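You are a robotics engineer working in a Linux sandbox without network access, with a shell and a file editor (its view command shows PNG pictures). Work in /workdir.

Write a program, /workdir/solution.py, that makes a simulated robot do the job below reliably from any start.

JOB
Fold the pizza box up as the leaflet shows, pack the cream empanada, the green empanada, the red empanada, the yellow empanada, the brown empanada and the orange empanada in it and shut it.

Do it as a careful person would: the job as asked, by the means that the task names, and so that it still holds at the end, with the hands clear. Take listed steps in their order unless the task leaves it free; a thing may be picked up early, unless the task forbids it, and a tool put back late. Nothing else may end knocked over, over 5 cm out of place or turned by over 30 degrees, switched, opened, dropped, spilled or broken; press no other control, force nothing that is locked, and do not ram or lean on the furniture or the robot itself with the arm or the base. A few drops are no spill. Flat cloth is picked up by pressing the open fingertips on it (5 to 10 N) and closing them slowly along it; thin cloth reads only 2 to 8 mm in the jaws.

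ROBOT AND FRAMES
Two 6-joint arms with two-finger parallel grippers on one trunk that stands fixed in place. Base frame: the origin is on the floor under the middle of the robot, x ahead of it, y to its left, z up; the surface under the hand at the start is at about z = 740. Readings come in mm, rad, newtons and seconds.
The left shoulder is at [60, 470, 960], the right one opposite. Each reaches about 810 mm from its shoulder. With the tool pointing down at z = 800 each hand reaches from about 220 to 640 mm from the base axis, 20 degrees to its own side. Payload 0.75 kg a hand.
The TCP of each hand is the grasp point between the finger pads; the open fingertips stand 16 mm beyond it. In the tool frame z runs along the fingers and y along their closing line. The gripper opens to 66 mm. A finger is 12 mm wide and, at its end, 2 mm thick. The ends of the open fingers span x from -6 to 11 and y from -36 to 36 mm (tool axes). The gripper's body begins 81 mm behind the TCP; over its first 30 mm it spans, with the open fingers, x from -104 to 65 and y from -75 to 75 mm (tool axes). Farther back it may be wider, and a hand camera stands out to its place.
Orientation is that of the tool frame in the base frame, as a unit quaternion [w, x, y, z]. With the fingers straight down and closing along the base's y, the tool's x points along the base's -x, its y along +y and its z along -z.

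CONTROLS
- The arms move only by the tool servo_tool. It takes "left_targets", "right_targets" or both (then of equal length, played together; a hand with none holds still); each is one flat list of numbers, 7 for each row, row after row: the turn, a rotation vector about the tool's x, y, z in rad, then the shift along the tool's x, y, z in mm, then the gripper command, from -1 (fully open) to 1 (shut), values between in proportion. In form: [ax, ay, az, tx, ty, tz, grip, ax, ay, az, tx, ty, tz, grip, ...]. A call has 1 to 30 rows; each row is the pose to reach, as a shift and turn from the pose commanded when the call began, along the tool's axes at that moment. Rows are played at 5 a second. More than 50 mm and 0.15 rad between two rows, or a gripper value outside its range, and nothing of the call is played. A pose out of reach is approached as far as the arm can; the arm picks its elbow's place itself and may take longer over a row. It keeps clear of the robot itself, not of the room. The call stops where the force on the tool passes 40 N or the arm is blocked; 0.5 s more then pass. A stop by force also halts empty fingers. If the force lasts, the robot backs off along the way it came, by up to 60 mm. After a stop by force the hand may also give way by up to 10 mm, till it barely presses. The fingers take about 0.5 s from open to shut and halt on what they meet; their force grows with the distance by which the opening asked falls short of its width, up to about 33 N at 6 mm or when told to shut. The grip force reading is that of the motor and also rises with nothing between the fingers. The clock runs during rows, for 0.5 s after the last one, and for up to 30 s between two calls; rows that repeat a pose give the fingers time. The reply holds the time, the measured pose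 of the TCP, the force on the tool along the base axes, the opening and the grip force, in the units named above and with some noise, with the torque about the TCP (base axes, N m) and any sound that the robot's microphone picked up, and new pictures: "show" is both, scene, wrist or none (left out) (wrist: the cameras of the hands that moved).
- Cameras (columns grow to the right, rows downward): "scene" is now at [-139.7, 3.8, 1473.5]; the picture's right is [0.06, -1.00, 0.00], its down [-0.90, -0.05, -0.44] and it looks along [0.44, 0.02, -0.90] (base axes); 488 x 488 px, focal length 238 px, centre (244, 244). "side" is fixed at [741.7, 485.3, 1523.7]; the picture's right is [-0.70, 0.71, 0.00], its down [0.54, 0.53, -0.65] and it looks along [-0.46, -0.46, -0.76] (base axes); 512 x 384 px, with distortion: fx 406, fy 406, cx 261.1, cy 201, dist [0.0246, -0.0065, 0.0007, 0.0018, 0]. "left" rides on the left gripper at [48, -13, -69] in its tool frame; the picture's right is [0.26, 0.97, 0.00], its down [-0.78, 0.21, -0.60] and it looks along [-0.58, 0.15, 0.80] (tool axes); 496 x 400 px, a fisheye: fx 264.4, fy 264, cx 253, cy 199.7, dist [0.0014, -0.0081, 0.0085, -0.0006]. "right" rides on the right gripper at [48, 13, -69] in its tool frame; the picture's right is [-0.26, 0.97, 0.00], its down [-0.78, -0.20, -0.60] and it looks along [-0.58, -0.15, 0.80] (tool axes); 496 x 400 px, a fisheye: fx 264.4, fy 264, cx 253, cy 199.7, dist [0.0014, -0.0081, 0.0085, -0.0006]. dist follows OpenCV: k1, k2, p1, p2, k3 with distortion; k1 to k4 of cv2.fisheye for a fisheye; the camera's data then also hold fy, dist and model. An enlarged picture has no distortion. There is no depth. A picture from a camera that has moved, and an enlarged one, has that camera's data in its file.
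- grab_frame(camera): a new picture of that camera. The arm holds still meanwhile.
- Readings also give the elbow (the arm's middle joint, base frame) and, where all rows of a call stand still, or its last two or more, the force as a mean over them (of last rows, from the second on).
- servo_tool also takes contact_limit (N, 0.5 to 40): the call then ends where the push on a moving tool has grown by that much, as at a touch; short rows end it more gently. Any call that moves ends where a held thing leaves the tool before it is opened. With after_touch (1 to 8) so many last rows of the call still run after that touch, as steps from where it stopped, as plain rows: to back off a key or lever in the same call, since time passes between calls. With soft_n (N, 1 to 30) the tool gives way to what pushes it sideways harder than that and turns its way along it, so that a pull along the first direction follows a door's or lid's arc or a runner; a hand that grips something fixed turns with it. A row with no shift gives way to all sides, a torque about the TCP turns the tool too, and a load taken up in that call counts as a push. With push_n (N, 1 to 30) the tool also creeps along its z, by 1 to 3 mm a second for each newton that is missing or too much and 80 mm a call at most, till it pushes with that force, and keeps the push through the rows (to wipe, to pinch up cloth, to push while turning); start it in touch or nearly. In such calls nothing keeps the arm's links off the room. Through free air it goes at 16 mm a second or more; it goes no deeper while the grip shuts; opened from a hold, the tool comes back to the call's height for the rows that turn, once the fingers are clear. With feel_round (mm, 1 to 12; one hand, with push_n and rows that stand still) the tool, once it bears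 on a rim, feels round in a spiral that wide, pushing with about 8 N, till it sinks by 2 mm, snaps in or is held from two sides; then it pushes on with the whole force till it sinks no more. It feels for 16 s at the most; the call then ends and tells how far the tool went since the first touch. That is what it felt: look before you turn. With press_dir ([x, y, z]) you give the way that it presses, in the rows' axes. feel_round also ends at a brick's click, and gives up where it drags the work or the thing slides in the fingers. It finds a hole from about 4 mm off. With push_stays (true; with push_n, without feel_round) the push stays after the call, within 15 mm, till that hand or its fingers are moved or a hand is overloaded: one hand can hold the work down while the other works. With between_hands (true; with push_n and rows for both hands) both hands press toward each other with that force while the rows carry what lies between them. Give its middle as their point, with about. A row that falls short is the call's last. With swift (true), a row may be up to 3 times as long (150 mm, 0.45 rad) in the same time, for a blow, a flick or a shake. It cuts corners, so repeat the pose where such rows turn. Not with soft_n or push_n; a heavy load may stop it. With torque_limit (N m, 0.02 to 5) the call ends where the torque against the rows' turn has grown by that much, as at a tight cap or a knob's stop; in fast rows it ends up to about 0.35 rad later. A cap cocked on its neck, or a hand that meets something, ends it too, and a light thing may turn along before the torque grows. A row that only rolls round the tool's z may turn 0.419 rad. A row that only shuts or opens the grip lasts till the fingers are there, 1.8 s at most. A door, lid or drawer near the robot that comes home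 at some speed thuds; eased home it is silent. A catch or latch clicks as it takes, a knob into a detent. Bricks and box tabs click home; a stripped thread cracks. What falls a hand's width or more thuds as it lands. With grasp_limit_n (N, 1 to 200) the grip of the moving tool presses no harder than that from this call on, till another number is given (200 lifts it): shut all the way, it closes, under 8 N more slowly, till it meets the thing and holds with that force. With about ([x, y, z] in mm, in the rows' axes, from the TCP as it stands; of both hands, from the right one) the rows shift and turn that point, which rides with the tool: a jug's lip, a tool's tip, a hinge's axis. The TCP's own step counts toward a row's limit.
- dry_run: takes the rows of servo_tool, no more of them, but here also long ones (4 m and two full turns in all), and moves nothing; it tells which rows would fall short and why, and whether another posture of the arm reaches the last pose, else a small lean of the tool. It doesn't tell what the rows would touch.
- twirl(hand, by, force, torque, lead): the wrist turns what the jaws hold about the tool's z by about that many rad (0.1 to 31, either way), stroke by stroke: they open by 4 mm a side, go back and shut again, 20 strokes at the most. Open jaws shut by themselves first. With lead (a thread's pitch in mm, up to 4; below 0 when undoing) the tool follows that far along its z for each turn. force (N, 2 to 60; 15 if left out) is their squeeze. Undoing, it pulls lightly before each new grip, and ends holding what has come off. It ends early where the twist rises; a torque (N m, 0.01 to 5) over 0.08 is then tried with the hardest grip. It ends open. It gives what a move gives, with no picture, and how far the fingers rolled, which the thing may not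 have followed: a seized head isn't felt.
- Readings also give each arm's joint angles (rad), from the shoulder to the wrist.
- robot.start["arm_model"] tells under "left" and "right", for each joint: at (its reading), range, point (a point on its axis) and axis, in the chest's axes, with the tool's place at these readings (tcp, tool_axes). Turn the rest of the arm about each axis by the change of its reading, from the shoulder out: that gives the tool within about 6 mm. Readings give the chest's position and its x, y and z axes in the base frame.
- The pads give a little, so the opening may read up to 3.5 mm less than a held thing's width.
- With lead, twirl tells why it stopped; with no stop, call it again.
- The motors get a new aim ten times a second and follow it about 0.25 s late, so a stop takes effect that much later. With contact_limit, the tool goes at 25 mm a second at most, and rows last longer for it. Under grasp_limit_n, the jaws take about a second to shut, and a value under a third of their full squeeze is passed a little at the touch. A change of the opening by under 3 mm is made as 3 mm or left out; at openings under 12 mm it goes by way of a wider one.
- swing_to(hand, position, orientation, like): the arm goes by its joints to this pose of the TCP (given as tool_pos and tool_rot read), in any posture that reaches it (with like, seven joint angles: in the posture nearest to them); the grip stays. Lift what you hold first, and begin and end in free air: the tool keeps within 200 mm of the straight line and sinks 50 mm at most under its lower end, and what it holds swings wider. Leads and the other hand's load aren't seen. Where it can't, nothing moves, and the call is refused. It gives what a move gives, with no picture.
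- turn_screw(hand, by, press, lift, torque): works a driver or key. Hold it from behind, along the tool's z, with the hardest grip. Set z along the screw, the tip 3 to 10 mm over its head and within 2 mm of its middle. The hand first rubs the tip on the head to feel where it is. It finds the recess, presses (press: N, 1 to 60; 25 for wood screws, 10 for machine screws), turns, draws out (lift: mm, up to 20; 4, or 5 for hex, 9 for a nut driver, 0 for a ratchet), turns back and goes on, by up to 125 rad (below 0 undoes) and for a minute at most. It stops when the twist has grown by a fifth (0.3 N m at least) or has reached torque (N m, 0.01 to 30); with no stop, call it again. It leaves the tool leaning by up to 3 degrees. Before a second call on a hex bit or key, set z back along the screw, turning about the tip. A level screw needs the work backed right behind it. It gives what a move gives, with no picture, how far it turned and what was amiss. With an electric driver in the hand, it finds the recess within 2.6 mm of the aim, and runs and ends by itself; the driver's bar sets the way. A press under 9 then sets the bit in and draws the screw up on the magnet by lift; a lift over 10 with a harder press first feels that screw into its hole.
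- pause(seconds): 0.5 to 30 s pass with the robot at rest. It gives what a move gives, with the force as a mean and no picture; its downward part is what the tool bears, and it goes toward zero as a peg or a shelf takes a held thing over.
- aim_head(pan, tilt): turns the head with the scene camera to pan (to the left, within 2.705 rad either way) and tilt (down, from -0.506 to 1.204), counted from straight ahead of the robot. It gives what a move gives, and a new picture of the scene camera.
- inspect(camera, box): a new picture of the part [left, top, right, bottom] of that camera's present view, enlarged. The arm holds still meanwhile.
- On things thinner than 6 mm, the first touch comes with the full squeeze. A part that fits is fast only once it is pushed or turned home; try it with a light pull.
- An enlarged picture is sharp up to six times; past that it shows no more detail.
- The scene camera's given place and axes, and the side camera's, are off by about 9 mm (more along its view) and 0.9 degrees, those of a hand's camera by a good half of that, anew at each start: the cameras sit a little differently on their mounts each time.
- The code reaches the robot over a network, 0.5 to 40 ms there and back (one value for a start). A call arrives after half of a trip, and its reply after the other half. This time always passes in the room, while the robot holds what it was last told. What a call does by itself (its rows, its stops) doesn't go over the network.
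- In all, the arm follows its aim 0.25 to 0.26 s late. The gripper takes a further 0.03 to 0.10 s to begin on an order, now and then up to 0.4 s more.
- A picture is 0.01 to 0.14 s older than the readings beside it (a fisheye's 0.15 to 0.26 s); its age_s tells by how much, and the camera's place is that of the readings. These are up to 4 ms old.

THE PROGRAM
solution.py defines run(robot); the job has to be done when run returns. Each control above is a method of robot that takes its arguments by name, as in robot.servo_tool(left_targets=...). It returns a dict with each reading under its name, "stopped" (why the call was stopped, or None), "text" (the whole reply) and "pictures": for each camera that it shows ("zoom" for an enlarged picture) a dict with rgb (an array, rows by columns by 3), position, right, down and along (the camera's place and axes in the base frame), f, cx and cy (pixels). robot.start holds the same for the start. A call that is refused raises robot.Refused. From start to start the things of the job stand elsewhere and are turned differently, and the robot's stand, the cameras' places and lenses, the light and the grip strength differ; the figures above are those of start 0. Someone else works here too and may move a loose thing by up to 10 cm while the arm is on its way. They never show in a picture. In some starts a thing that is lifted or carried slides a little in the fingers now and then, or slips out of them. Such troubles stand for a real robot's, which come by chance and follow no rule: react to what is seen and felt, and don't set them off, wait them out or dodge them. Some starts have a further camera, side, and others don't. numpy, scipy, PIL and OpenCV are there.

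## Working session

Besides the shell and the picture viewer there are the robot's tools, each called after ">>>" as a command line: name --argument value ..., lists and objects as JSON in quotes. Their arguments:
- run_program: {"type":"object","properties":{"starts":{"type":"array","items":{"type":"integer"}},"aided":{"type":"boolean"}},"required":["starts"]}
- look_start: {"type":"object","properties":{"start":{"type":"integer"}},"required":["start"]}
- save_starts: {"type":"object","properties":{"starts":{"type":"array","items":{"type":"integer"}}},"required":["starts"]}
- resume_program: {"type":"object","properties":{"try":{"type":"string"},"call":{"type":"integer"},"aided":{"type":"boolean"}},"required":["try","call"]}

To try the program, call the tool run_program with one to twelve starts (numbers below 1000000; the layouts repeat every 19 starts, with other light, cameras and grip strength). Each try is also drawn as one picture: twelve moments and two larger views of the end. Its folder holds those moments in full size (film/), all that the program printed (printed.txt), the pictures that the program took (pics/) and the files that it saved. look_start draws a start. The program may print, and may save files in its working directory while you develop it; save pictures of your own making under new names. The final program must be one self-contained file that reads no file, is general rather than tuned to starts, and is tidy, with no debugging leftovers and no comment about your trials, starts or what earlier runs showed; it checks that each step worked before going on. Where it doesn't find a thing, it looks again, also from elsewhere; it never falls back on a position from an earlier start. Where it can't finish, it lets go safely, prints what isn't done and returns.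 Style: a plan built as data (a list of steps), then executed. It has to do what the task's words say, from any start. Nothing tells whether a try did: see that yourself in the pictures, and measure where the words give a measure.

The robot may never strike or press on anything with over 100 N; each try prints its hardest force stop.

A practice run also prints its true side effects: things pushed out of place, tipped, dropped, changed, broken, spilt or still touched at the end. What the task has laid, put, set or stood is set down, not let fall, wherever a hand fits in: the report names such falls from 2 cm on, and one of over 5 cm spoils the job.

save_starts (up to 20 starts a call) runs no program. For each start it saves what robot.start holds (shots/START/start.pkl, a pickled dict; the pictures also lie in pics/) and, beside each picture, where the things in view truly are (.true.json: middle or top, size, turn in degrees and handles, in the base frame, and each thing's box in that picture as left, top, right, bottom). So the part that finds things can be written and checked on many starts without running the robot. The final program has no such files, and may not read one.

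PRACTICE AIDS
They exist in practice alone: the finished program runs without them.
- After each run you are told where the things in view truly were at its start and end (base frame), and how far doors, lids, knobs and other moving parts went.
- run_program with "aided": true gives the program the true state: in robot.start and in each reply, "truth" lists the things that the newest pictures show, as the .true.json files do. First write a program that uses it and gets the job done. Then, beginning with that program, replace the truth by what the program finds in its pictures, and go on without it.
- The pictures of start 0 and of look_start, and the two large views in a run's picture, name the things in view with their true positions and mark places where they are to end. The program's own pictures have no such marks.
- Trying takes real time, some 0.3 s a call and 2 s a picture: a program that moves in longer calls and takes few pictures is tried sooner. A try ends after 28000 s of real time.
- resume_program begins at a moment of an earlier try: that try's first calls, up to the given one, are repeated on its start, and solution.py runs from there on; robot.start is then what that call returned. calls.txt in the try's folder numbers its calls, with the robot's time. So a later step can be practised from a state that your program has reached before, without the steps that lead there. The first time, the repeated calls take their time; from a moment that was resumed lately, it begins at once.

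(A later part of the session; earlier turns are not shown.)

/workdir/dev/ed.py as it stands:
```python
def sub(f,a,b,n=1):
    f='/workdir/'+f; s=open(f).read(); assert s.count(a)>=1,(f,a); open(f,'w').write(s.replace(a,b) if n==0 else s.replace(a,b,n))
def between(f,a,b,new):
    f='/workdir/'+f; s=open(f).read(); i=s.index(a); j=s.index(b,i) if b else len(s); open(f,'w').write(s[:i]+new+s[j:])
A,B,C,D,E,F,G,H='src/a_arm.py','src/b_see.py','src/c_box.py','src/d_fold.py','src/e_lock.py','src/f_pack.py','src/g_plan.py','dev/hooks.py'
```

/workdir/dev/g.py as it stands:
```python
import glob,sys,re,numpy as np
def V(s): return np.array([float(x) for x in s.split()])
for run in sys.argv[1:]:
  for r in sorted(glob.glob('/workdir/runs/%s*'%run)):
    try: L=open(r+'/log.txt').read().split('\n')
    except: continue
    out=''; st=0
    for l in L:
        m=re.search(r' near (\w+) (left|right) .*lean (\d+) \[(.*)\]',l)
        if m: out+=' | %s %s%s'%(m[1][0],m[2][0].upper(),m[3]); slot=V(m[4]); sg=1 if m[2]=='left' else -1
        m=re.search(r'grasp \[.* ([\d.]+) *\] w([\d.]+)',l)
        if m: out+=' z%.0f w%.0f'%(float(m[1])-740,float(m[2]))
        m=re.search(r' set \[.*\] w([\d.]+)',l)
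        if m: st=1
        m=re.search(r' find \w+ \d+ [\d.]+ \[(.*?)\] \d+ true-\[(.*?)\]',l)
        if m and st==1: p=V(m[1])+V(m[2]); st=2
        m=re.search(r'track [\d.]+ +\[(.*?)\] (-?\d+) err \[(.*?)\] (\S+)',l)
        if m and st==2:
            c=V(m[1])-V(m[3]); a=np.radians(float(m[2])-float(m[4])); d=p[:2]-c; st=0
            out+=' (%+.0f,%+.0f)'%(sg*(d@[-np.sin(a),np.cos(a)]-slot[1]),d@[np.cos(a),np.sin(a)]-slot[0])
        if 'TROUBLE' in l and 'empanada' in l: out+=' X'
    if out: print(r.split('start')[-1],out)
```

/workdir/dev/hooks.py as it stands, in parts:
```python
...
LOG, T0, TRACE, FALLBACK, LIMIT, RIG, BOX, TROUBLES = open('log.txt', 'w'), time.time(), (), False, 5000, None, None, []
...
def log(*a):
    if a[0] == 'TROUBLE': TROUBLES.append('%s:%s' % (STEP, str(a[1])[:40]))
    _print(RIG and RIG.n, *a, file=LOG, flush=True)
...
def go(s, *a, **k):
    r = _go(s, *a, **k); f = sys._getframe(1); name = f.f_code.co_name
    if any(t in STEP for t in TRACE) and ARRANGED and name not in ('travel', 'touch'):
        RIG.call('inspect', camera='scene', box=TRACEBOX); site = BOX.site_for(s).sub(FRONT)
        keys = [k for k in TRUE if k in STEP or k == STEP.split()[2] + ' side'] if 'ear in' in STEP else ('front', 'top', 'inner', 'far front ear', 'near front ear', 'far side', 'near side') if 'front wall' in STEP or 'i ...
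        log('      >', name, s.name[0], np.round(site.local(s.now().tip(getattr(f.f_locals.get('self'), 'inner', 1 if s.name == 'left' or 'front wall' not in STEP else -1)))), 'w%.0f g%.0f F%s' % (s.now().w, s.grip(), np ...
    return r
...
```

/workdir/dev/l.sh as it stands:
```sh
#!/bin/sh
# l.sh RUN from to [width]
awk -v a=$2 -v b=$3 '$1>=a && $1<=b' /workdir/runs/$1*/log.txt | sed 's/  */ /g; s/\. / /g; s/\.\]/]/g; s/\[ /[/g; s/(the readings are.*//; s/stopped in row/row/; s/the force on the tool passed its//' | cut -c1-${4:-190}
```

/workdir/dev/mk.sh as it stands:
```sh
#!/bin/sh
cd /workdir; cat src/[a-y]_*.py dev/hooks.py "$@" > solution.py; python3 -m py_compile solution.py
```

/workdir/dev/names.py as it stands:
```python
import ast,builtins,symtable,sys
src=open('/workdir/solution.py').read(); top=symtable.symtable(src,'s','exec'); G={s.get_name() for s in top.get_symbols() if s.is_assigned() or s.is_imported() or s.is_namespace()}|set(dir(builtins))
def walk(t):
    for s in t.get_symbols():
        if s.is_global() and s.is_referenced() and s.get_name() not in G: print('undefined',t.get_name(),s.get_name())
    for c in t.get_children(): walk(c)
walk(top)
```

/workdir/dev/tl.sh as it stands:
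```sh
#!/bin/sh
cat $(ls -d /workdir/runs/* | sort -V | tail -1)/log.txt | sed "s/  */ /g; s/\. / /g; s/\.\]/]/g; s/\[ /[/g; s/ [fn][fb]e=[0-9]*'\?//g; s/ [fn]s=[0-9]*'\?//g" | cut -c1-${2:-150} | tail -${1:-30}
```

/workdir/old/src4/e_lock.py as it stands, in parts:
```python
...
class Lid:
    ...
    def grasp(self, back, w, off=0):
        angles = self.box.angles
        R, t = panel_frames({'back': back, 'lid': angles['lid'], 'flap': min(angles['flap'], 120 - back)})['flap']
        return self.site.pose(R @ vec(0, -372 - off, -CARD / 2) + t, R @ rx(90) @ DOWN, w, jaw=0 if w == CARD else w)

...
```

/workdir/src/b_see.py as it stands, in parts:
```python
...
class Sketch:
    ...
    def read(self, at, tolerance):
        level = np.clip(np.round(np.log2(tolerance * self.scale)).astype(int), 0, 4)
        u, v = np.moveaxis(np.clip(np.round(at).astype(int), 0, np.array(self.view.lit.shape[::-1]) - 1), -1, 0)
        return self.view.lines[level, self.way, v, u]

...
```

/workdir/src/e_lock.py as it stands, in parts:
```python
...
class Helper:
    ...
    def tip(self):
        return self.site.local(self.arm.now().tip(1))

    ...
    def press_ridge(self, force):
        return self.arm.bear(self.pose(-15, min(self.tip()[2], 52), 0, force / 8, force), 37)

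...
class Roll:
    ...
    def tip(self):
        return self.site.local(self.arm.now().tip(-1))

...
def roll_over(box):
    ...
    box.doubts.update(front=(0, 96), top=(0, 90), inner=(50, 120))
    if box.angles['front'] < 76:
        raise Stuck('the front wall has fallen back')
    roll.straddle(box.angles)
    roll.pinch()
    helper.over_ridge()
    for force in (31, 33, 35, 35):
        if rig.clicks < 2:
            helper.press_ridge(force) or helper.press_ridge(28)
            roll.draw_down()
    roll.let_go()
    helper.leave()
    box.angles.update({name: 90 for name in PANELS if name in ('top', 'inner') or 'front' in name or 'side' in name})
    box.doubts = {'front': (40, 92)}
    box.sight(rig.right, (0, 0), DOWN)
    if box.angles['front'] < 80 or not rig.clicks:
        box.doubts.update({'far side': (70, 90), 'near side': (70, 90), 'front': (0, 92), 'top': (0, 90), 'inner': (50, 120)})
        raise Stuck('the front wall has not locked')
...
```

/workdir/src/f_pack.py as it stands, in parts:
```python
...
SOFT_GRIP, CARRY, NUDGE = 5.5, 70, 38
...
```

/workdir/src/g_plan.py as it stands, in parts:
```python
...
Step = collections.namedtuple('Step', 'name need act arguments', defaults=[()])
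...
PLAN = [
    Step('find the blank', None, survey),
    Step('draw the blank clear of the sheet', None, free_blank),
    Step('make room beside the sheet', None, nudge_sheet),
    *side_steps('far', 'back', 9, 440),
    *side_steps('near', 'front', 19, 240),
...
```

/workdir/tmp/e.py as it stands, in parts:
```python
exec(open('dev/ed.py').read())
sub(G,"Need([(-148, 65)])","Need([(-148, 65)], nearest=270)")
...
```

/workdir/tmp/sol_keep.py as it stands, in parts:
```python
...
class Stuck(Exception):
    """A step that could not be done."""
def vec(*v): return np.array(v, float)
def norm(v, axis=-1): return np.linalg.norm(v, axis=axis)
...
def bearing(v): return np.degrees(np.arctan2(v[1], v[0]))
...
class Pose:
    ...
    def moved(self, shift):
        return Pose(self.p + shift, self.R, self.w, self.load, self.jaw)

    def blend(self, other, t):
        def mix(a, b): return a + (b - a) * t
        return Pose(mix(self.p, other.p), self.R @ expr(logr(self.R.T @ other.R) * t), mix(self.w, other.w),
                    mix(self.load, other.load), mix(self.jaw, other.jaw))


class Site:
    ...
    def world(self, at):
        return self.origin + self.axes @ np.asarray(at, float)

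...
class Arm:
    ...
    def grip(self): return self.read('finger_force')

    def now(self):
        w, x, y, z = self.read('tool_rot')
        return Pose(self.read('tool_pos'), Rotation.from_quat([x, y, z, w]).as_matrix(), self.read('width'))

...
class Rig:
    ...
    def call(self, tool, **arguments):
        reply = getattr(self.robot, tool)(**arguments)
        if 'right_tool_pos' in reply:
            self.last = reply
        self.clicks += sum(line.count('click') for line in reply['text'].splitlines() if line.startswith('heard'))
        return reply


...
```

```bash
cd /workdir; sh dev/tl.sh 64 | grep -v "track\|bear r"; cat src/f_pack.py
```

```text
593 measure front 43/52 BAD
593 TROUBLE the front wall has not locked
593 STEP roll the front wall over 1 sim 887 real 172 [383 -238 7 t0] front=52 top=37 inner=80
598 measure fs 86/86 ns 86/87 front 49/52 top 30/37 inner 84/80
598 arranged [377.9 -236.5 6.9] strain 1.2 crowd 0.0
603 look right 0.60 [9.3 3 -1.9] [1.3 1.6 -3.2]
603 measure fs 86/86 ns 86/87 front 50/52 top 25/37 inner 97/80
605 > press r [-53 -105 22] w6 g0 F[1 0 2] [383 -238 7 t0] front=52 top=37 inner=80 
621 look left 0.54 [-0.2 -6.7 -0.1] [0.5 -1 0.2]
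623 > hold l [-50 66 22] w66 g0 F[-2 3 2] q0.3 [386 -236 7 t0] front=51 top=37 inner=80 
625 > hold l [-58 7 39] w66 g0 F[-2 9 -0] [386 -236 7 t0] front=85 top=36 inner=78 
627 > steer l [-58 5 40] w66 g0 F[-4 9 0] [386 -237 7 t0] front=89 top=36 inner=78 
628 measure front 88/89 inner 82/78
630 > hold l [-59 1 42] w36 g1 F[1 0 2] [386 -238 7 t0] front=91 top=36 inner=78 
632 > steer l [-60 6 24] w36 g1 F[-1 2 2] [386 -238 7 t0] front=82 top=36 inner=78 
633 measure front 79/81 inner 74/78
635 > steer l [-60 7 20] w36 g1 F[-3 10 4] [387 -238 7 t0] front=82 top=37 inner=78 
636 measure front 78/83 inner 73/80
638 > steer l [-60 3 20] w38 g2 F[-6 17 8] [387 -238 7 t0] front=91 top=37 inner=81 
639 measure front 89/91 inner 86/81
641 > steer l [-59 2 7] w35 g2 F[-1 6 5] [387 -239 7 t0] front=88 top=44 inner=94 
642 measure front 86/88 inner 108/94
644 > lift r [-52 -108 10] w6 g0 F[2 -0 -2] [387 -239 7 t0] front=88 top=44 inner=94 
646 > lift r [-50 -106 98] w6 g0 F[-1 0 -2] [387 -239 7 t0] front=88 top=44 inner=94 
650 look right 0.66 [1.1 -0.5 0.6] [1.9 0.1 -2.2]
650 measure front 87/88 inner 81/94
652 > straddle r [63 -32 54] w50 g0 F[0 1 1] [387 -240 7 t0] front=88 top=44 inner=94 
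654 > straddle r [58 -36 37] w47 g0 F[0 2 2] [387 -240 7 t0] front=88 top=44 inner=94 
656 > straddle r [58 -33 22] w38 g0 F[1 0 3] [387 -240 7 t0] front=88 top=45 inner=95 
658 > pinch r [62 -8 14] w8 g15 F[-6 -5 7] [389 -240 6 t0] front=90 top=59 inner=120 
661 > over_ridge l [-56 -11 61] w0 g16 F[-2 6 2] [389 -240 6 t0] front=90 top=60 inner=120 
663 > over_ridge l [-56 -12 48] w0 g16 F[-2 6 9] [389 -240 6 t0] front=90 top=60 inner=119 
665 > bear l [-56 -12 48] w0 g16 F[5 -6 14] [389 -240 6 t1] front=90 top=61 inner=118 
667 > bear l [-56 -11 48] w0 g15 F[2 -2 28] [389 -240 6 t1] front=90 top=62 inner=117 
669 > bear l [-56 -11 48] w0 g16 F[2 -2 25] [389 -240 6 t1] front=90 top=63 inner=117 
671 > bear l [-57 -11 47] w0 g16 F[1 2 32] [389 -239 6 t1] front=90 top=64 inner=116 
673 > draw_down r [59 -11 4] w13 g1 F[4 3 -2] [389 -239 6 t1] front=90 top=70 inner=107 
675 > draw_down r [59 -7 4] w9 g22 F[4 6 -1] [388 -239 6 t0] front=90 top=72 inner=109 
677 > draw_down r [61 -8 5] w21 g22 F[3 4 2] [387 -238 6 t0] front=90 top=76 inner=105 
678 ! heard: click, click
679 > draw_down r [62 -10 5] w26 g0 F[3 2 -2] [387 -238 6 t0] front=90 top=83 inner=98 
681 > draw_down r [61 -10 7] w14 g0 F[-6 -3 1] [387 -238 6 t0] front=90 top=83 inner=98 
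683 > ease r [64 -14 9] w17 g0 F[-2 -2 2] [387 -238 6 t0] front=90 top=83 inner=98 
685 > ease r [63 -27 5] w34 g0 F[3 2 -2] [387 -238 6 t0] front=90 top=83 inner=97 
687 > let_go r [61 -73 125] w66 g0 F[0 -0 -2] [387 -238 6 t0] front=90 top=84 inner=97 
689 > leave l [-82 100 163] w0 g16 F[2 -4 -3] [386 -237 6 t0] front=89 top=83 inner=96 
694 look right 0.70 [4.4 0.1 -0.9] [1.6 0.8 -2.7]
694 measure front 88/89
696 STEP the end now sim 1000 real 396 [386 -237 6 t0] front=89 top=83 inner=96
699 END sim 1002 real 399 [386 -237 6 t0] front=89 top=83 inner=96


# ---------------------------------------------------------------- packing

SLOTS = dict(zip(COLOURS, [vec(u, v, 0) for u, v in ((51, -49), (-51, -49), (0, -49), (51, 42), (0, 42), (-51, 42))]))
HAND_OVER = SLOTS['orange']
SOFT_GRIP, CARRY, NUDGE = 5.5, 70, 38
# the hand's lean along the empanada, its cant toward the crimp, its skew and its cant in the box, the plainest first
HOLDS = sorted(itertools.product((0, 10, 20, 30, 42), (0, 7), (0, 14, -14, 25, -25), (0, 8, -8)), key=lambda hold: np.abs(hold) @ (1, 2, 1, .8))
PLAIN_HOLDS = [hold for hold in HOLDS if hold[0] + 2 * hold[1] + abs(hold[2]) < 57]


def around(place, reach):
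    return place + grid(*[np.arange(-reach, reach + 1, 4)] * 2, 0).reshape(-1, 3)


def find_all(box):
    whole = box.head.whole()
    middle = np.median([spot(whole, name, vec(470, 100), 250)[1] for name in COLOURS], 0)
    view = box.head.zoom(middle, 220)
    return {name: spot(view, name, middle, 150)[1] for name in COLOURS}


def touch_sheet(arm, place, R):
    """Sets the shut fingertips down on the sheet; returns where they rest."""
    arm.travel(ROOM.pose(place + Z * 110, R, 0))
    arm.go(ROOM.pose(place + Z * 25, R, 0), free=True)
    return arm.touch(ROOM.pose(place + Z * 6, R, 0), 35).tip()


def free_blank(box):
    """If the sheet lies on the blank's end, the left hand holds it between the empanadas while the right one draws the blank out."""
    def covered():
        return -box.table.room(np.array([box.site.world((u, 207, 0)) for u in range(-96, 97, 12)]), True).min()
    arm, depth = box.rig.left, covered()
    if depth > 0:
        empanadas = np.array(list(find_all(box).values()))
        place = max(around(empanadas.mean(0), 44), key=lambda at: min(norm(empanadas - at).min(), 44) + box.site.local(at)[1] / 10)
        R = rx(-12) @ DOWN
        arm.bear(ROOM.pose(touch_sheet(arm, place, R), R, 0, force=-5 * Z))
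        drag(box, box.site.world((0, -depth - 35, 0))[:2], 30)
        arm.go(ROOM.pose(place + Z * 110, R, 0), free=True)
        box.search()
        box.table = Table(box.head.whole(), box.site.origin)
        if covered() > 0:
            raise Stuck('the sheet still lies on the blank')


def nudge_sheet(box):
    """If the sheet keeps the box at the end of the left arm's reach, the right hand pushes it a little way by its rim."""
    arm = box.rig.right
    if box.table.room(grid((330, 380, 430), [-135], 0)).min() > 0:
        return
    box.empanadas = box.empanadas or find_all(box)
    home = np.mean(list(box.empanadas.values()), 0)
    rim = next(at for at in vec(*home[:2], TABLE) - np.outer(range(0, 400, 3), Y) if box.table.room(at[None]) > 0)
    site = box.site_for(arm).sub(box.site.local(rim), -bearing(box.site.axes[:, 0]))
    push = -8
    for _ in range(3):
        moved = norm(np.mean(list(find_all(box).values()), 0) - home)
        log('nudge', rim, push, moved)  # DEV
        if moved < NUDGE - 9:
            push += NUDGE - moved
            arm.travel(site.pose((0, -16, 110), DOWN, 0))
            arm.go(site.pose((0, -16, 25), DOWN, 0), free=True)
            z = site.local(arm.touch(site.pose((0, -16, 10), DOWN, 0)).tip())[2]
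            arm.go(*(site.pose((0, v, z), DOWN, 0, force=(0, 4, -3)) for v in (-16, push)), site.pose((0, push - 8, z + 20), DOWN, 0), step=4)
            arm.park()
    box.empanadas, box.table = {}, Table(box.head.whole(), box.site.origin)


def find_sheet(box, near):
    """The middle of the dark grey sheet."""
    for arm in box.rig.arms:
        arm.park()
    view, places = box.head.whole(), near + grid(*[np.arange(-240, 241, 4)] * 2, 0)
    grey = cv2.morphologyEx((view.sample(view.tones, places) @ (1, 0, 1) < -.58).astype(np.uint8), cv2.MORPH_CLOSE, disc(7))
    for outline in cv2.findContours(grey, cv2.RETR_EXTERNAL, cv2.CHAIN_APPROX_SIMPLE)[0]:
        (column, row), size, _ = cv2.minAreaRect(outline * 4)
        if 170 < min(size) and max(size) < 310:
            return places[0, 0] + (row, column, 0)
    raise Stuck('the sheet is not to be seen')


def slide_sheet(box, middle, by):
    """The left hand presses on a free place near the sheet's middle and slides it."""
    arm, empanadas = box.rig.left, np.array(list(box.empanadas.values()))
    place = max(around(middle, 44), key=lambda at: min(norm(empanadas - at).min(), 60) - norm(at - middle) / 10)
    R = rz(bearing(place - arm.points[0])) @ ry(-22) @ DOWN
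    start = touch_sheet(arm, place, R)
    arm.go(*(ROOM.pose(at, R, 0, force=(unit(by) * .45 - Z) * 14) for at in (start, start + by)), ROOM.pose(start + by, R, 0), step=8)
    arm.go(ROOM.pose(start + by + Z * 110, R, 0), step=20, free=True)


def fetch_sheet(box, place):
    """Draws the sheet toward the left shoulder till this place on it is in easy reach."""
    middle = find_sheet(box, np.mean([place, *box.vacant], 0))
    toward = (box.rig.left.points[0] - place) * (1, 1, 0)
    by = unit(toward) * np.clip(norm(toward) - 600, 30, 100)
    box.sheet_places += [middle, middle + by]
    slide_sheet(box, middle, by)
    box.empanadas, box.vacant = {name: at + by * on_sheet(box, at) for name, at in box.empanadas.items()}, [at + by for at in box.vacant]


def return_sheet(box):
    """Slides a sheet that was drawn nearer back to where it lay."""
    for tries_left in (2, 1, 0) if box.sheet_places else ():
        middle = find_sheet(box, (box.sheet_places[0] + box.sheet_places[-1]) / 2)
        log('sheet', middle, box.sheet_places, RIG.truth.get('baking sheet', {}).get('centre'), RIG.truth.get('baking sheet', {}).get('yaw'))  # DEV
        if norm(box.sheet_places[0] - middle) < 22:
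            return
        if not tries_left:
            raise Stuck('the sheet does not slide back')
        slide_sheet(box, middle, box.sheet_places[0] - middle)


def on_sheet(box, place):
    return bool(box.site.local(place)[1] > FRONT[1])


def find(box, colour):
    """Where an empanada lies, the way of its straight edge and the fingers' room beside it, as the scene camera shows it."""
    for arm in box.rig.arms:
        arm.park()
    box.empanadas = box.empanadas or find_all(box)
    near = box.empanadas[colour]
    for within, least in ((24, .28), (130, .33), (300, .33)):
        view = box.head.zoom(near, max(within + 60, 200))
        score, place, way = spot(view, colour, near, within)
        log('find', colour, within, '%.2f' % score, place, way, nearest(place))  # DEV
        if score > least:
            box.empanadas[colour] = place
            return place, way, finger_room(box, view, colour, way)
    raise Stuck(f'the {colour} empanada is not to be seen')


def finger_room(box, view, colour, way):
    """How far to either side of an empanada's middle the fingertips best come down, clear of it and of its neighbours."""
    place, reach = box.empanadas[colour], np.arange(23, 32)
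    others = [spot(view, name, at, 20)[1:] for name, at in box.empanadas.items() if name != colour and norm(at - place) < 110]
    sides = []
    for e in (-1, 1):
        tips = place + grid((-9, 0, 9), e * reach, 0) @ rz(way).T
        sides.append(e * reach[np.min([reach - 17, *(-half_moon(tips - at, its).max(0) for at, its in others)], 0).argmax()])
    return sides


def plan_carry(box, place, way, slot, holds, turned=90):
    """The hand, its posture and its turns at the empanada and at the slot that make the easiest carry; None if there is none."""
    for least, (lean, cant, skew, cant_there) in itertools.product((.14, .06), holds):
        choices = []
        for arm, flip, flop in itertools.product(box.rig.arms, (0, 180), (0, 180)):
            at_slot = rz(turned + flop) @ rx(cant_there) @ ry(-min(lean, 30)) @ DOWN
            start = ROOM.pose(place, rz(way + skew) @ rx(-cant) @ rz(flip) @ ry(-lean) @ DOWN, OPEN)
            end = box.site.pose(slot, at_slot, OPEN)
            if start.clears_platform() and end.clears_platform():
                ease, posture = arm.ease([start, *(start.blend(end, t).moved(Z * CARRY) for t in (0, .33, .67, 1)), end])
                choices.append((min(ease, .4 - norm(logr(start.R.T @ end.R)) / 50), arm, posture, start.R, at_slot, slot))
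        if choices and max(map(first, choices)) > least:
            return max(choices, key=first)[1:]
    return None


def plans(box, colour, place, way):
    """Carries to the empanada's slot, to the last slot for the other hand to go on from, and to a free place on the sheet near the right arm."""
    for holds, slot in itertools.product((PLAIN_HOLDS, HOLDS), (SLOTS[colour], HAND_OVER)):
        if slot is SLOTS[colour] or on_sheet(box, place):
            yield plan_carry(box, place, way, slot, holds)
    shoulder = box.site.local(box.rig.right.points[0])
    slot = min((box.site.local(at) * (1, 1, 0) + Z for at in [place, *box.vacant]), key=lambda at: norm(at - shoulder))
    yield plan_carry(box, place, way, slot, HOLDS, bearing(slot - shoulder))


def pick_up(box, colour, way, sides, arm, posture, R):
    """Finds the empanada with the hand's own camera, feels for the surface beside it and takes it with a light grip."""
    place, w, behind = box.empanadas[colour], sides[1] - sides[0], -45 * R[:, 2] * (1, 1, 0)
    arm.travel(ROOM.pose(place + behind + Z * 110, R, OPEN), posture)
    site = Site(arm.error[:3], tilt=expr(arm.error[3:]))
    for _ in range(3):
        arm.go(site.pose(place + behind + Z * (50 if on_sheet(box, place) else 64), R, OPEN), free=True)
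        view, tip, expected = arm.view(), arm.now().tip(), place
        view.R, view.p = site.tilt.T @ view.R, site.local(tip + (view.p - tip) @ site.tilt)
        score, place, seen = spot(view, colour, place, 26, range(way - 20, way + 21, 5))
        log('near', colour, arm.name, '%.2f' % score, place, seen, nearest(place), 'lean %.0f' % np.degrees(np.arccos(min(-R[2, 2], 1))), SLOT)  # DEV
        if score < .2:
            raise Stuck(f'the {colour} empanada is not where it was')
        if norm(place - expected) < 13:
            break
    R, place = rz((seen - way) / 2) @ R, place + rz(way) @ Y * np.mean(sides)
    arm.go(*(site.pose(place + Z * z, R, w) for z in (48, 22, 4)), step=12, free=True)
    rest = arm.touch(site.pose(place, R, w), 15)
    rise = min(site.local(rest.tip(finger))[2] for finger in (1, -1)) - TABLE - 5
    length = rz(way) @ X
    rest = rest.moved(length * np.clip(rise * (view.p - place) @ length / (view.p - place)[2], -8, 8) + Z * (2 - 12 * abs(R[2, 1])))
    grasp = Pose(rest.p, rest.R, 36, jaw=0)
    arm.go(rest, rows=2)
    arm.go(grasp, grasp, rows=5, jaw_step=OPEN, grasp_limit_n=SOFT_GRIP)
    log('   grasp', site.local(arm.now().tip()), 'w%.1f g%.1f' % (arm.now().w, arm.grip()))  # DEV
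    carry(arm, grasp.moved(Z * CARRY), step=14)


def carry(arm, *way, **options):
    if arm.now().w < 20 or arm.go(*way, slips=0, **options) or arm.now().w < 20:
        raise Stuck('an empanada has slipped')


def set_down(box, colour, arm, R, slot):
    def over_slot(z):
        return box.site_for(arm).pose(slot + Z * z, R, 36, jaw=0)
    carry(arm, over_slot(CARRY), step=24, free=True)
    if not box.look(arm, (8, 8, 3, 1, 1, 1), .4) and box.track(spread=(50, 50, .5, .2, .2, 6)):
        carry(arm, over_slot(CARRY), step=24, free=True)
        box.look(arm, (8, 8, 3, 1, 1, 1), .4)
    box.empanadas[colour] = box.site.world(slot + Z * 7)
    carry(arm, over_slot(CARRY - 15), over_slot(25), step=14, free=True)
    carry(arm, over_slot(5), step=7)
    log('   set', box.site_for(arm).local(arm.now().tip()), 'w%.1f g%.1f' % (arm.now().w, arm.grip()), arm.force())  # DEV
    w = arm.now().w + 11
    arm.go(*(box.site_for(arm).pose(slot + Z * z, R, w) for z in (5, 30, 110)), rows=3, free=True)


def pack(box, colour):
    for _ in range(5):
        place, way, sides = find(box, colour)
        box.search()
        if norm((box.site.local(place) - SLOTS[colour])[:2]) < 16:
            return
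        plan = next(filter(None, plans(box, colour, place, way)), None)
        if plan:
            arm, posture, at_pick, at_slot, slot = plan
            globals()['SLOT'] = slot  # DEV
            pick_up(box, colour, way, sides, arm, posture, at_pick)
            box.vacant += [place] * on_sheet(box, place)
            set_down(box, colour, arm, at_slot, slot)
        elif on_sheet(box, place) and len(box.sheet_places) < 4:
            fetch_sheet(box, place)
        else:
            raise Stuck(f'the {colour} empanada is out of reach')
    raise Stuck(f'the {colour} empanada does not stay in its place')


def count(box):
    """Packs again whatever has not stayed in the box."""
    for colour in COLOURS:
        pack(box, colour)
```

```bash
cd /workdir && python3 - <<'E'
exec(open('dev/ed.py').read())
sub(E,'''            helper.press_ridge(force) or helper.press_ridge(28)
''','''            if not helper.press_ridge(force):
                helper.press_ridge(force - 5)
''')
E
sh dev/l.sh 155_start117 820 856 220; sed -n 826,838p runs/155_start117/calls.txt | tr '\n' ';'; python3 dev/g.py 155 | cut -c1-250; python3 dev/m.py 155_start117 3 480 820-846; tail -5 runs/155_start117/printed.txt
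```

```text
820 track 0.67 [361 -30] 0 err [-0.7 -1.4] -1.0
820 STEP pack the cream empanada sim 1239 real 2118 [362 -29 1 t0] fs=90 ns=89 fw=90 nw=93 flap=52 front=89 top=86 inner=93 back=16 lid=-3 ffe=90 nfe=90 fbe=92 nbe=91
823 find cream 24 0.81 [520 290 750] 200 true-[-2 6 4] yaw 202 tilt 0
824 track 0.67 [361 -30] 0 err [-0.8 -1.4] -0.9
829 near cream left 0.75 [510 294 750] 200 true-[8 2 4] yaw 202 tilt 0 lean 30 [51 -49 0]
835 grasp [511.8 293.7 749 ] w32.5 g5.8
837 ! row 20 (left hand): the held thing left the tool; the commanded pose is now the measured one
837 TROUBLE an empanada has slipped
838 STEP pack the cream empanada 1 sim 1266 real 2155 [362 -29 1 t0] fs=90 ns=89 fw=90 nw=93 flap=52 front=89 top=86 inner=93 back=16 lid=-3 ffe=90 nfe=90 fbe=92 nbe=91
842 track 0.67 [361 -30] -0 err [-0.7 -1.3] -1.0
843 find cream 24 0.00 [542 266 750] 260 true-[0 -45 4] yaw 195 tilt 0
844 find cream 130 0.27 [552 376 750] 15 true-[60 -50 4] yaw 192 tilt 0
845 find cream 300 0.32 [550 374 750] 15 true-[62 -48 4] yaw 192 tilt 0
845 TROUBLE the cream empanada is not to be seen
845 STEP pack the cream empanada 2 sim 1269 real 2164 [362 -29 1 t0] fs=90 ns=89 fw=90 nw=93 flap=52 front=89 top=86 inner=93 back=16 lid=-3 ffe=90 nfe=90 fbe=92 nbe=91
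846 track 0.67 [361 -30] 0 err [-0.8 -1.3] -1.0
847 find cream 24 0.00 [544 266 750] 260 true-[-2 -45 4] yaw 195 tilt 0
848 find cream 130 0.27 [552 376 750] 15 true-[60 -50 4] yaw 192 tilt 0
849 find cream 300 0.32 [570 380 750] 15 true-[42 -54 4] yaw 192 tilt 0
849 TROUBLE the cream empanada is not to be seen
849 STEP pack the cream empanada 3 sim 1269 real 2169 [362 -29 1 t0] fs=90 ns=89 fw=90 nw=93 flap=52 front=89 top=86 inner=93 back=16 lid=-3 ffe=90 nfe=90 fbe=92 nbe=91
850 track 0.67 [361 -30] 0 err [-0.7 -1.3] -1.0
851 find cream 24 0.00 [544 266 750] 260 true-[-2 -45 4] yaw 195 tilt 0
852 find cream 130 0.27 [552 376 750] 15 true-[60 -50 4] yaw 192 tilt 0
853 find cream 300 0.32 [570 380 750] 15 true-[42 -54 4] yaw 192 tilt 0
853 TROUBLE the cream empanada is not to be seen
853 Stopped, because the cream empanada is not to be seen Not done: pack the cream empanada; pack the green empanada; pack the red empanada; pack the yellow empanada; pack the brown empanada; pack the orange empanada; co
854 END sim 1269 real 2175 [362 -29 1 t0] fs=90' ns=89' fw=90' nw=93 flap=52 front=89 top=86 inner=93 back=16' lid=-3' ffe=90 nfe=90 fbe=92' nbe=91'
826 1244.5 s servo_tool;827 1245.6 s servo_tool;828 1246.7 s pause;829 1246.7 s grab_frame;830 1248.7 s servo_tool;831 1249.4 s servo_tool;832 1250.3 s servo_tool;833 1251.2 s servo_tool;834 1252.1 s servo_tool;835 1256.0 s servo_tool;836 1257.5 s servo_tool;837 1263.2 s servo_tool;838 1265.7 s servo_tool;100  | c L30 z11 w33 (-1,+2) | g L20 z6 w34 (-3,+3) | r L30 z12 w33 (-5,+2) | y L0 z6 w33 (-3,+2) | b L0 z5 w34 (+1,+1) | o L20 X | o L0 z8 w33 (+1,+1)
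102  | c L10 z6 w34 (-10,+1) | c R0 z4 w34 (+0,-2) | g L30 z10 w34 (-5,+5) | r R42 z7 w36 (+1,+3) | y L10 z8 w34 (-3,+5) | b L10 z8 w37 (-2,-1) | o L20 z7 w36 (-2,-1)
106  | c L30 z9 w35 (-5,+1) | g L20 z8 w36 (-3,+5) | r L30 z6 w33 (-4,+4) | y L0 z5 w34 (-2,-1) | b L0 z8 w35 (+0,-2) | o L0 z3 w35 (+3,+2)
107  | c L42 z6 w35 (-3,+2) | c R0 z3 w34 (+1,-1) | g R30 z7 w37 (-8,+2) | r L20 z6 w34 (-4,-1) | r R0 z4 w35 (+0,+1) | y L20 z8 w34 (-7,+5) | b L20 z8 w34 (-6,+2) | o L10 z6 w34 (-2,+2)
111  | c R30 | c R30 z10 w35 (+3,-3) | g R0 z7 w33 (+1,-1) | r L10 z14 w34 (-5,+2) | r R0 z7 w33 (+1,-1) | y L20 z12 w33 (-6,+1) | b L20 z8 w35 (-1,+1) | o L10 z11 w35 (-5,+2)
113  | c L30 z8 w33 (-2,+1) | c R0 z5 w34 (+2,+1) | g L30 z7 w35 (-2,+0) | g R0 z6 w33 (+2,-2) | r L30 z10 w37 (-6,+1) | r R0 z5 w34 (+2,-4) | y L30 z7 w34 (-2,+2) | b R12 z15 w33 (+7,-2) | o R0 z7 w34 (+3,+0)
117  | c L30 z9 w32 X X X X
122  | c R20 z7 w34 (+2,-3) | g R42 z9 w37 (-10,+10) | r R0 z6 w34 (+6,+2) | y R30 z6 w34 (+0,+1) | b R0 z12 w34 (+10,-0) | o R20 z7 w34 (+1,+1)
127  | c L30 z9 w35 (-4,+5) | c R0 z7 w36 (+7,-0) | g L30 z10 w35 (+0,+5) | g R0 z6 w35 (+2,+2) | r L30 z10 w35 (-6,+4) | r R0 z6 w35 (+3,+0) | y L30 z9 w35 (-5,+6) | b R20 z7 w35 (+2,+2) | o L42 z10 w35 (-12,+4)
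131  | c L30 | c L30 z8 w34 (+7,+2) | g L20 z7 w35 (+3,+6) | r R42 z6 w35 (-2,+1) | y L20 z9 w36 (+1,-3) | b R42 z6 w35 (-3,+1) | o L20 z6 w36 (-2,+2)
/workdir/runs/155_start117 11
Stopped, because the cream empanada is not to be seen. Not done: pack the cream empanada; 
4 troubles
```

View /workdir/tmp/m.png

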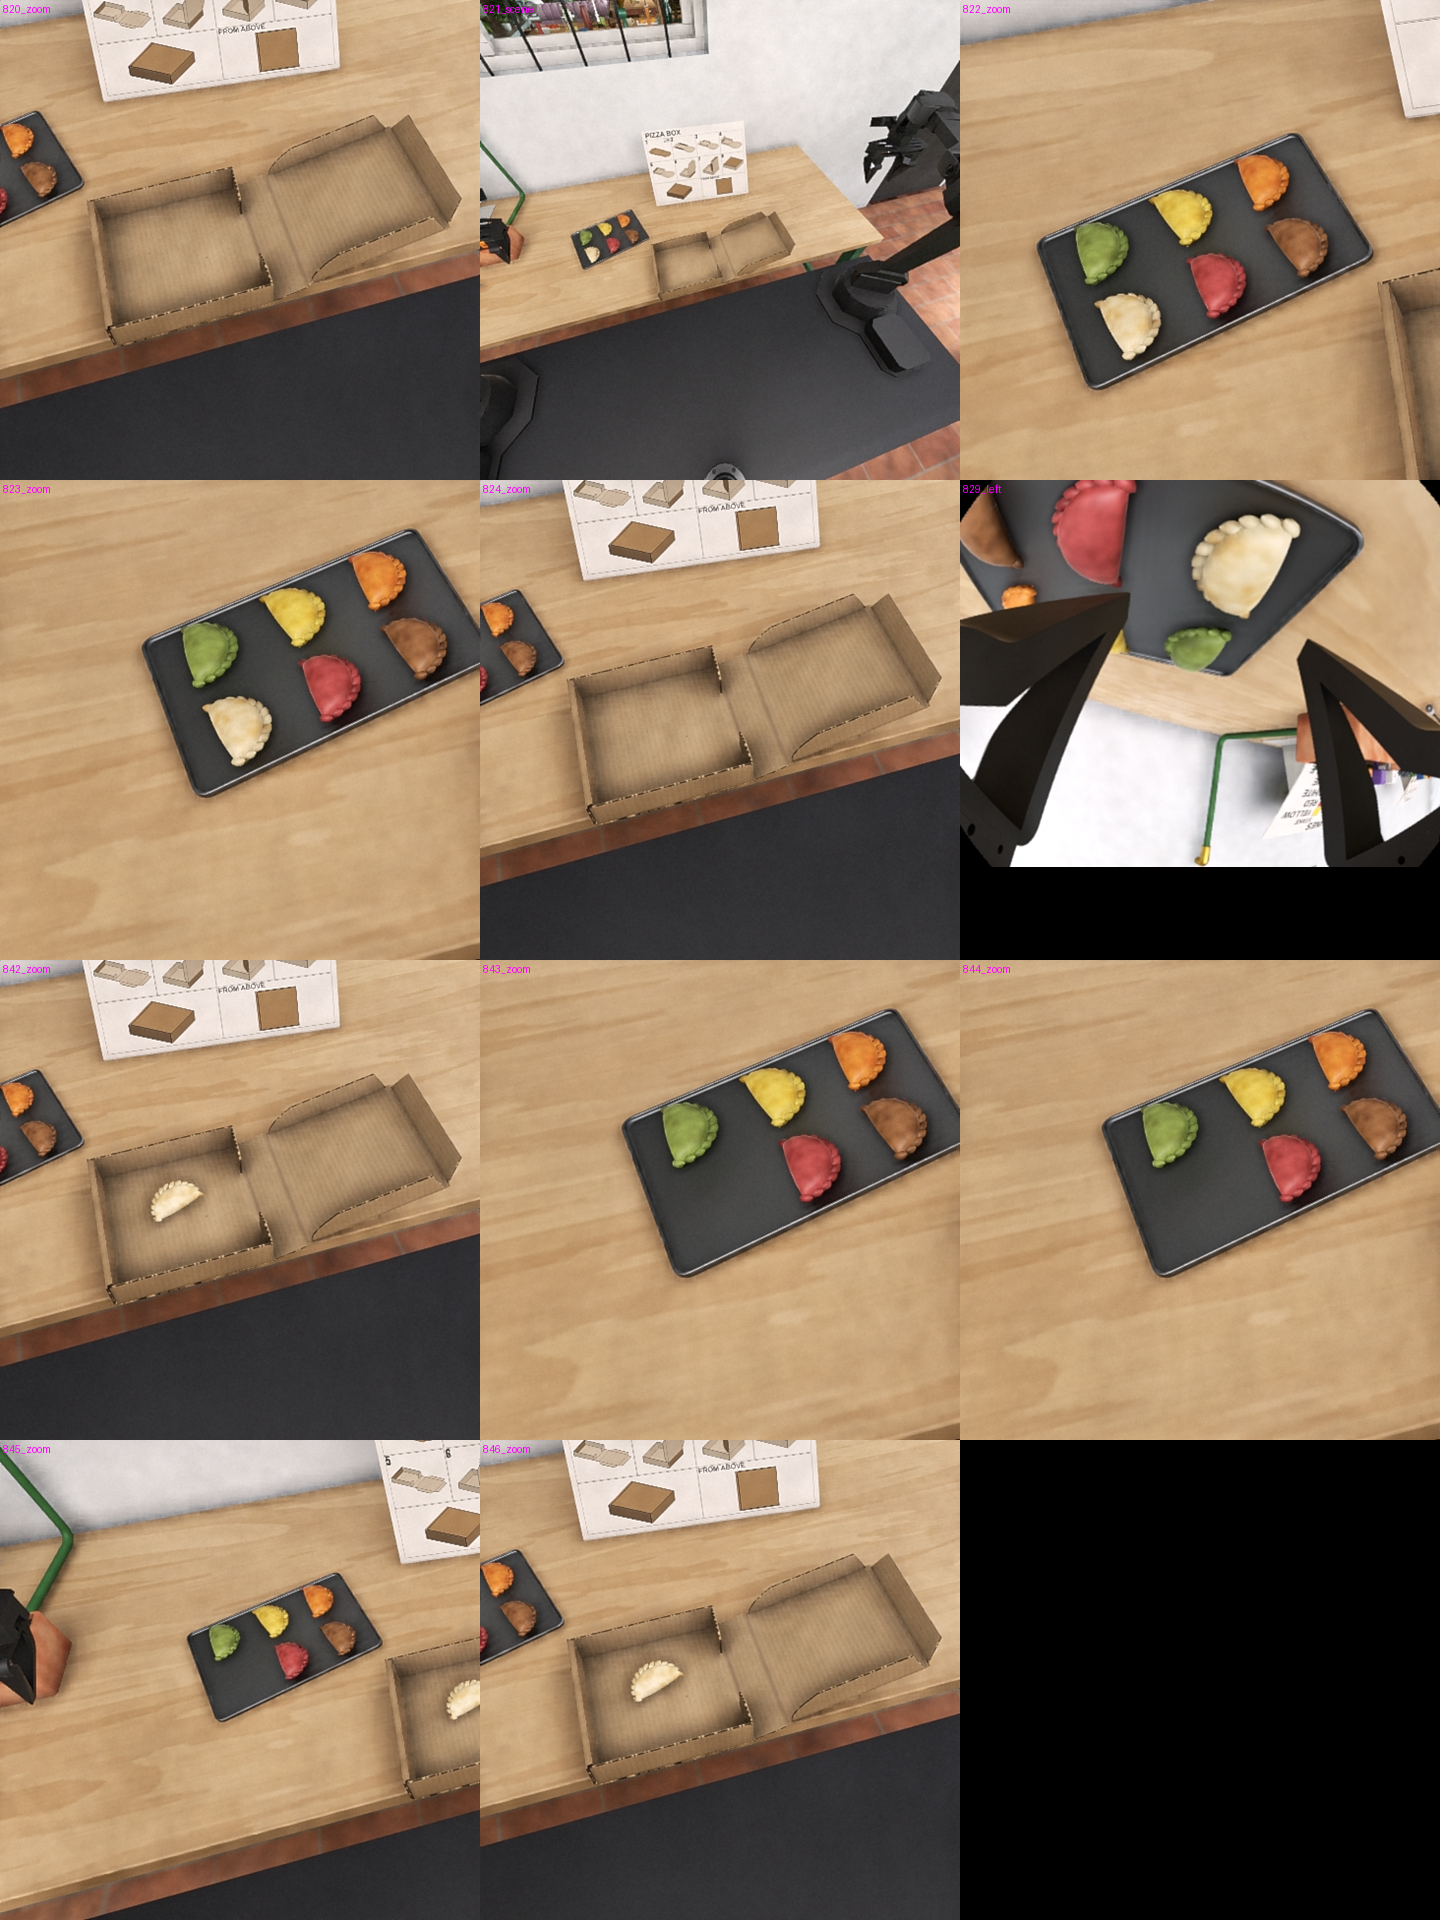

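```bash
cd /workdir && python3 - <<'E'
exec(open('dev/ed.py').read())
sub(F,'''    carry(arm, grasp.moved(Z * CARRY), step=14)


def carry(arm, *way, **options):
    if arm.now().w < 20 or arm.go(*way, slips=0, **options) or arm.now().w < 20:
        raise Stuck('an empanada has slipped')
''','''    carry(box, colour, arm, grasp.moved(Z * CARRY), step=14)


def carry(box, colour, arm, *way, **options):
    lost = arm.now().w < 20 or arm.go(*way, slips=0, **options) or arm.now().w < 20
    box.empanadas[colour] = vec(*arm.now().tip()[:2], box.empanadas[colour][2])
    if lost:
        raise Stuck(f'the {colour} empanada has slipped')
''')
sub(F,"carry(arm, over_slot","carry(box, colour, arm, over_slot",0)
sub(F,"    box.empanadas[colour] = box.site.world(slot + Z * 7)\n","")
E
cat > dev/x1.py <<'E'
RESUME=('155_start117',820); TRACE=()
def setup(robot):
    between('pack the cream','pack the cream'); PLAN.append(Step('the end now', None, lambda box: None))
_carry=carry
def inhand(arm):
    RIG.call('grab_frame',camera=arm.name); now=arm.now()
    es=[t for t in RIG.things if t['name']=='empanada']; t=min(es,key=lambda t:norm(vec(*t['centre'])-now.tip()))
    log('   inhand',now.tip(),'w%.1f g%.1f'%(now.w,arm.grip()),(vec(*t['centre'])-now.tip())@now.R,'z %.0f yaw %.0f/%.0f tilt %.0f'%(t['centre'][2],t['yaw']%180,bearing(now.R[:,1])%180,t['tilt']))
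def carry(box,colour,arm,*way,**o):
    if o.get('step')==24:
        a=arm.goal
        for t in (.25,.5,.65,.8,1): _carry(box,colour,arm,a.blend(way[0],t),**o); inhand(arm)
    else: inhand(arm); _carry(box,colour,arm,*way,**o); inhand(arm)
E
sh dev/mk.sh dev/x1.py;python3 dev/names.py; grep -h "^[0-9]* find" runs/15[25]*/log.txt | awk '{k=$3" "$4; n[k]++; if(!(k in lo)||$5<lo[k])lo[k]=$5; v[k]=v[k]" "$5} END{for(k in n) print k,n[k],lo[k]}' | sort; for c in cream brown orange yellow; do grep -h "^[0-9]* find $c" runs/15[25]*/log.txt | awk '{print $5}' | sort -n | tr '\n' ' ' | cut -c1-230; echo; done; grep -n "def spot" -B22 -A22 src/b_see.py
```

```text
undefined pick_up SLOT
brown 130 1 0.74
brown 24 57 0.00
cream 130 3 0.27
cream 24 73 0.00
cream 300 3 0.32
green 24 63 0.62
orange 130 1 0.61
orange 24 60 0.05
red 24 62 0.55
yellow 24 56 0.53
0.00 0.00 0.00 0.27 0.27 0.27 0.32 0.32 0.32 0.36 0.37 0.40 0.40 0.41 0.42 0.42 0.42 0.42 0.42 0.42 0.45 0.45 0.46 0.47 0.48 0.48 0.49 0.49 0.49 0.49 0.49 0.50 0.51 0.51 0.51 0.52 0.52 0.52 0.53 0.53 0.53 0.53 0.53 0.54 0.54 0.55 

0.00 0.48 0.51 0.51 0.52 0.52 0.52 0.53 0.53 0.53 0.53 0.54 0.54 0.54 0.54 0.54 0.54 0.54 0.54 0.54 0.55 0.55 0.55 0.55 0.55 0.56 0.56 0.56 0.56 0.56 0.57 0.57 0.57 0.58 0.59 0.59 0.59 0.60 0.73 0.73 0.73 0.74 0.74 0.74 0.74 0.74 

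0.05 0.40 0.41 0.42 0.43 0.43 0.43 0.44 0.44 0.44 0.44 0.44 0.45 0.45 0.45 0.45 0.45 0.45 0.45 0.46 0.46 0.46 0.46 0.47 0.47 0.47 0.48 0.48 0.48 0.49 0.49 0.49 0.49 0.50 0.50 0.51 0.51 0.56 0.60 0.60 0.60 0.61 0.61 0.63 0.63 0.64 

0.53 0.53 0.55 0.55 0.55 0.56 0.56 0.56 0.56 0.57 0.57 0.57 0.57 0.57 0.57 0.57 0.57 0.58 0.58 0.58 0.58 0.58 0.58 0.58 0.59 0.59 0.59 0.59 0.59 0.59 0.59 0.60 0.60 0.60 0.60 0.61 0.62 0.67 0.67 0.68 0.69 0.69 0.70 0.70 0.70 0.72 

225-    for tolerances in ((10, 5, 2.5, 1.2)[int(spread[0] < 8):], (2.5, 1.2)):
226-        change = Sketch(view, c, B, angles, without).align(pivot, loose, sigma, spent, tries, tolerances)
227-        spent, tries, Q = spent + change, tries[:16] / np.maximum(sigma, 4), expr(np.radians(change[3:6]))
228-        c, B = pivot + Q @ (c - pivot) + change[:3], Q @ B
229-        angles = {**angles, **{name: angles.get(name, 0) + more for name, more in zip(loose, change[6:])}}
230-    return Sketch(view, c, B, angles, without)
231-
232-
233-def grid(xs, ys, z):
234-    return np.stack(np.meshgrid(xs, ys, [z], indexing='ij'), -1)[:, :, 0].astype(float)
235-
236-
237-COLOURS = {'cream': (.21, -.09, -.09), 'green': (-.2, -.25, .21), 'red': (-.33, .57, .05),
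238-           'yellow': (.02, -.06, .43), 'brown': (-.36, .19, .19), 'orange': (-.2, .25, .56)}
239-
240-
241-def half_moon(points, way):
242-    """How deep these points, counted from an empanada's middle, lie within its outline."""
243-    u, v, _ = np.moveaxis(points @ rz(way), -1, 0)
244-    return np.minimum(v + 20.5, 38.5 - np.hypot(u, v + 17))
245-
246-
247:def spot(view, colour, near, within, ways=range(0, 360, 5)):
248-    """The best half moon of this colour about a place: how well it fits, its middle and the way of its straight edge."""
249-    span = np.arange(-within - 48, within + 49, 2)
250-    places = grid(near[0] + span, near[1] + span, TABLE + 10)
251-    alike = np.exp(-(((view.sample(view.tones, places) - COLOURS[colour]) * (.35, 1, 1)) ** 2).sum(2) / .035).astype(np.float32)
252-    best = (-1, near, 0)
253-    for way in ways:
254-        depth = half_moon(grid(*[np.arange(-48, 49, 2)] * 2, 0), way)
255-        inside, ring = np.clip(depth, 0, 2), np.clip(4 - np.abs(depth + 4), 0, 2)
256-        scores = cv2.matchTemplate(alike, (inside / inside.sum() - ring / ring.sum()).astype(np.float32), cv2.TM_CCORR)
257-        if scores.max() > best[0]:
258-            best = (scores.max(), places[24:, 24:][np.unravel_index(scores.argmax(), scores.shape)], way)
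259-    return best
260-
261-
262-class Table:
263-    """A map of the bare table top."""
264-
265-    CORNER, CELL, NEAR_STRIP, RIGHT_STRIP = vec(0, -1200), 5, 290, -620
266-
267-    def __init__(self, view, known):
268-        places = grid(np.arange(0, 1000, self.CELL), np.arange(-1200, 700, self.CELL), TABLE)
269-        tones, on_card = view.sample(blurred(view.tones, .7) + 9, places), norm(places - known) < 90
```

>>> resume_program --try "155_start117" --call 820 --aided true

```text
start 117: the program ran to its end; ended at 1321 s after 72 calls; force stops 0; side effects: none; picture: runs/159_start117/film.png
truly, at the start (base frame, mm): pizza box middle [418.0, -178.0, 742.0], turned -171.0 degrees; empanada middle [518.0, 296.0, 754.0], turned -158.0 degrees; pizza box inside top [418.0, -180.0, 743.0], turned -171.0 degrees; empanada middle [612.0, 326.0, 754.0], turned -168.0 degrees; empanada middle [542.0, 221.0, 754.0], turned -165.0 degrees; empanada middle [636.0, 252.0, 754.0], turned -155.0 degrees; empanada middle [566.0, 147.0, 754.0], turned -157.0 degrees; empanada middle [660.0, 177.0, 754.0], turned -166.0 degrees; pizza box right front ear middle [274.0, -66.0, 742.0], turned to -0.0 degrees (shut 90.0, open 0.0); pizza box front wall middle [399.0, -49.0, 742.0], turned to -0.0 degrees (shut 90.0, open 0.0); pizza box right side middle [294.0, -197.0, 742.0], turned to -0.0 degrees (shut 90.0, open 0.0); pizza box wall top middle [395.0, -22.0, 742.0], turned to 0.0 degrees (shut 90.0, open 0.0); pizza box inner wall middle [390.0, 5.0, 742.0], turned to 0.0 degrees (shut 90.0, open 0.0); pizza box left front ear middle [522.0, -29.0, 742.0], turned to -0.0 degrees (shut 90.0, open 0.0); pizza box left side middle [542.0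, -160.0, 742.0], turned to -0.0 degrees (shut 90.0, open 0.0); pizza box right back ear middle [314.0, -326.0, 742.0], turned to -0.0 degrees (shut 90.0, open 0.0)
truly, at the end (base frame, mm): pizza box middle [362.0, -28.0, 741.0], turned -179.0 degrees; empanada middle [411.0, -83.0, 754.0], turned -90.0 degrees; pizza box inside top [362.0, -30.0, 743.0], turned -179.0 degrees; empanada middle [612.0, 326.0, 754.0], turned -168.0 degrees; empanada middle [542.0, 221.0, 754.0], turned -165.0 degrees; empanada middle [636.0, 252.0, 754.0], turned -155.0 degrees; empanada middle [566.0, 147.0, 754.0], turned -157.0 degrees; empanada middle [660.0, 177.0, 754.0], turned -166.0 degrees; pizza box lid flap middle [366.0, -387.0, 820.0], turned to 51.8 degrees (shut 90.0, open 0.0); pizza box wall top middle [361.0, 75.0, 790.0], turned to 86.1 degrees (shut 90.0, open 0.0); baking sheet middle [588.0, 238.0, 744.0], turned -162.0 degrees; pizza box front wall middle [361.0, 78.0, 766.0], turned to 89.4 degrees (shut 90.0, open 0.0); pizza box right lid wing middle [269.0, -280.0, 798.0], turned to 93.1 degrees (shut 90.0, open 0.0); pizza box right front ear middle [288.0, 74.0, 766.0], turned to 89.6 degrees (shut 90.0, open 0.0); pizza box inner wall middle [361.0, 71.0, 766.0], turned to 93.1 degrees (shut 90.0, open 0.0); pizza box left front ear middle [433.0, 76.0, 766.0], turned to 89.6 degrees (shut 90.0, open 0.0)
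truly, parts that move: pizza box right front ear turns from 90 (shut) to 0 (open) degrees: -0 at the start, -46.9 to 149.6 on the way, 89.6 at the end; pizza box front wall turns from 90 (shut) to 0 (open) degrees: -0 at the start, -11.9 to 90.6 on the way, 89.4 at the end; pizza box right side turns from 90 (shut) to 0 (open) degrees: -0 at the start, -0.1 to 151.5 on the way, 89 at the end; pizza box wall top turns from 90 (shut) to 0 (open) degrees: 0 at the start, 0 to 87.2 on the way, 86.1 at the end; pizza box inner wall turns from 90 (shut) to 0 (open) degrees: 0 at the start, 0 to 134.2 on the way, 93.1 at the end; pizza box left front ear turns from 90 (shut) to 0 (open) degrees: -0 at the start, -31.3 to 130.5 on the way, 89.6 at the end; pizza box left side turns from 90 (shut) to 0 (open) degrees: -0 at the start, -0.1 to 149.1 on the way, 89.8 at the end; pizza box right back ear turns from 90 (shut) to 0 (open) degrees: -0 at the start, -46.7 to 172 on the way, 90.6 at the end
1 troubles
```

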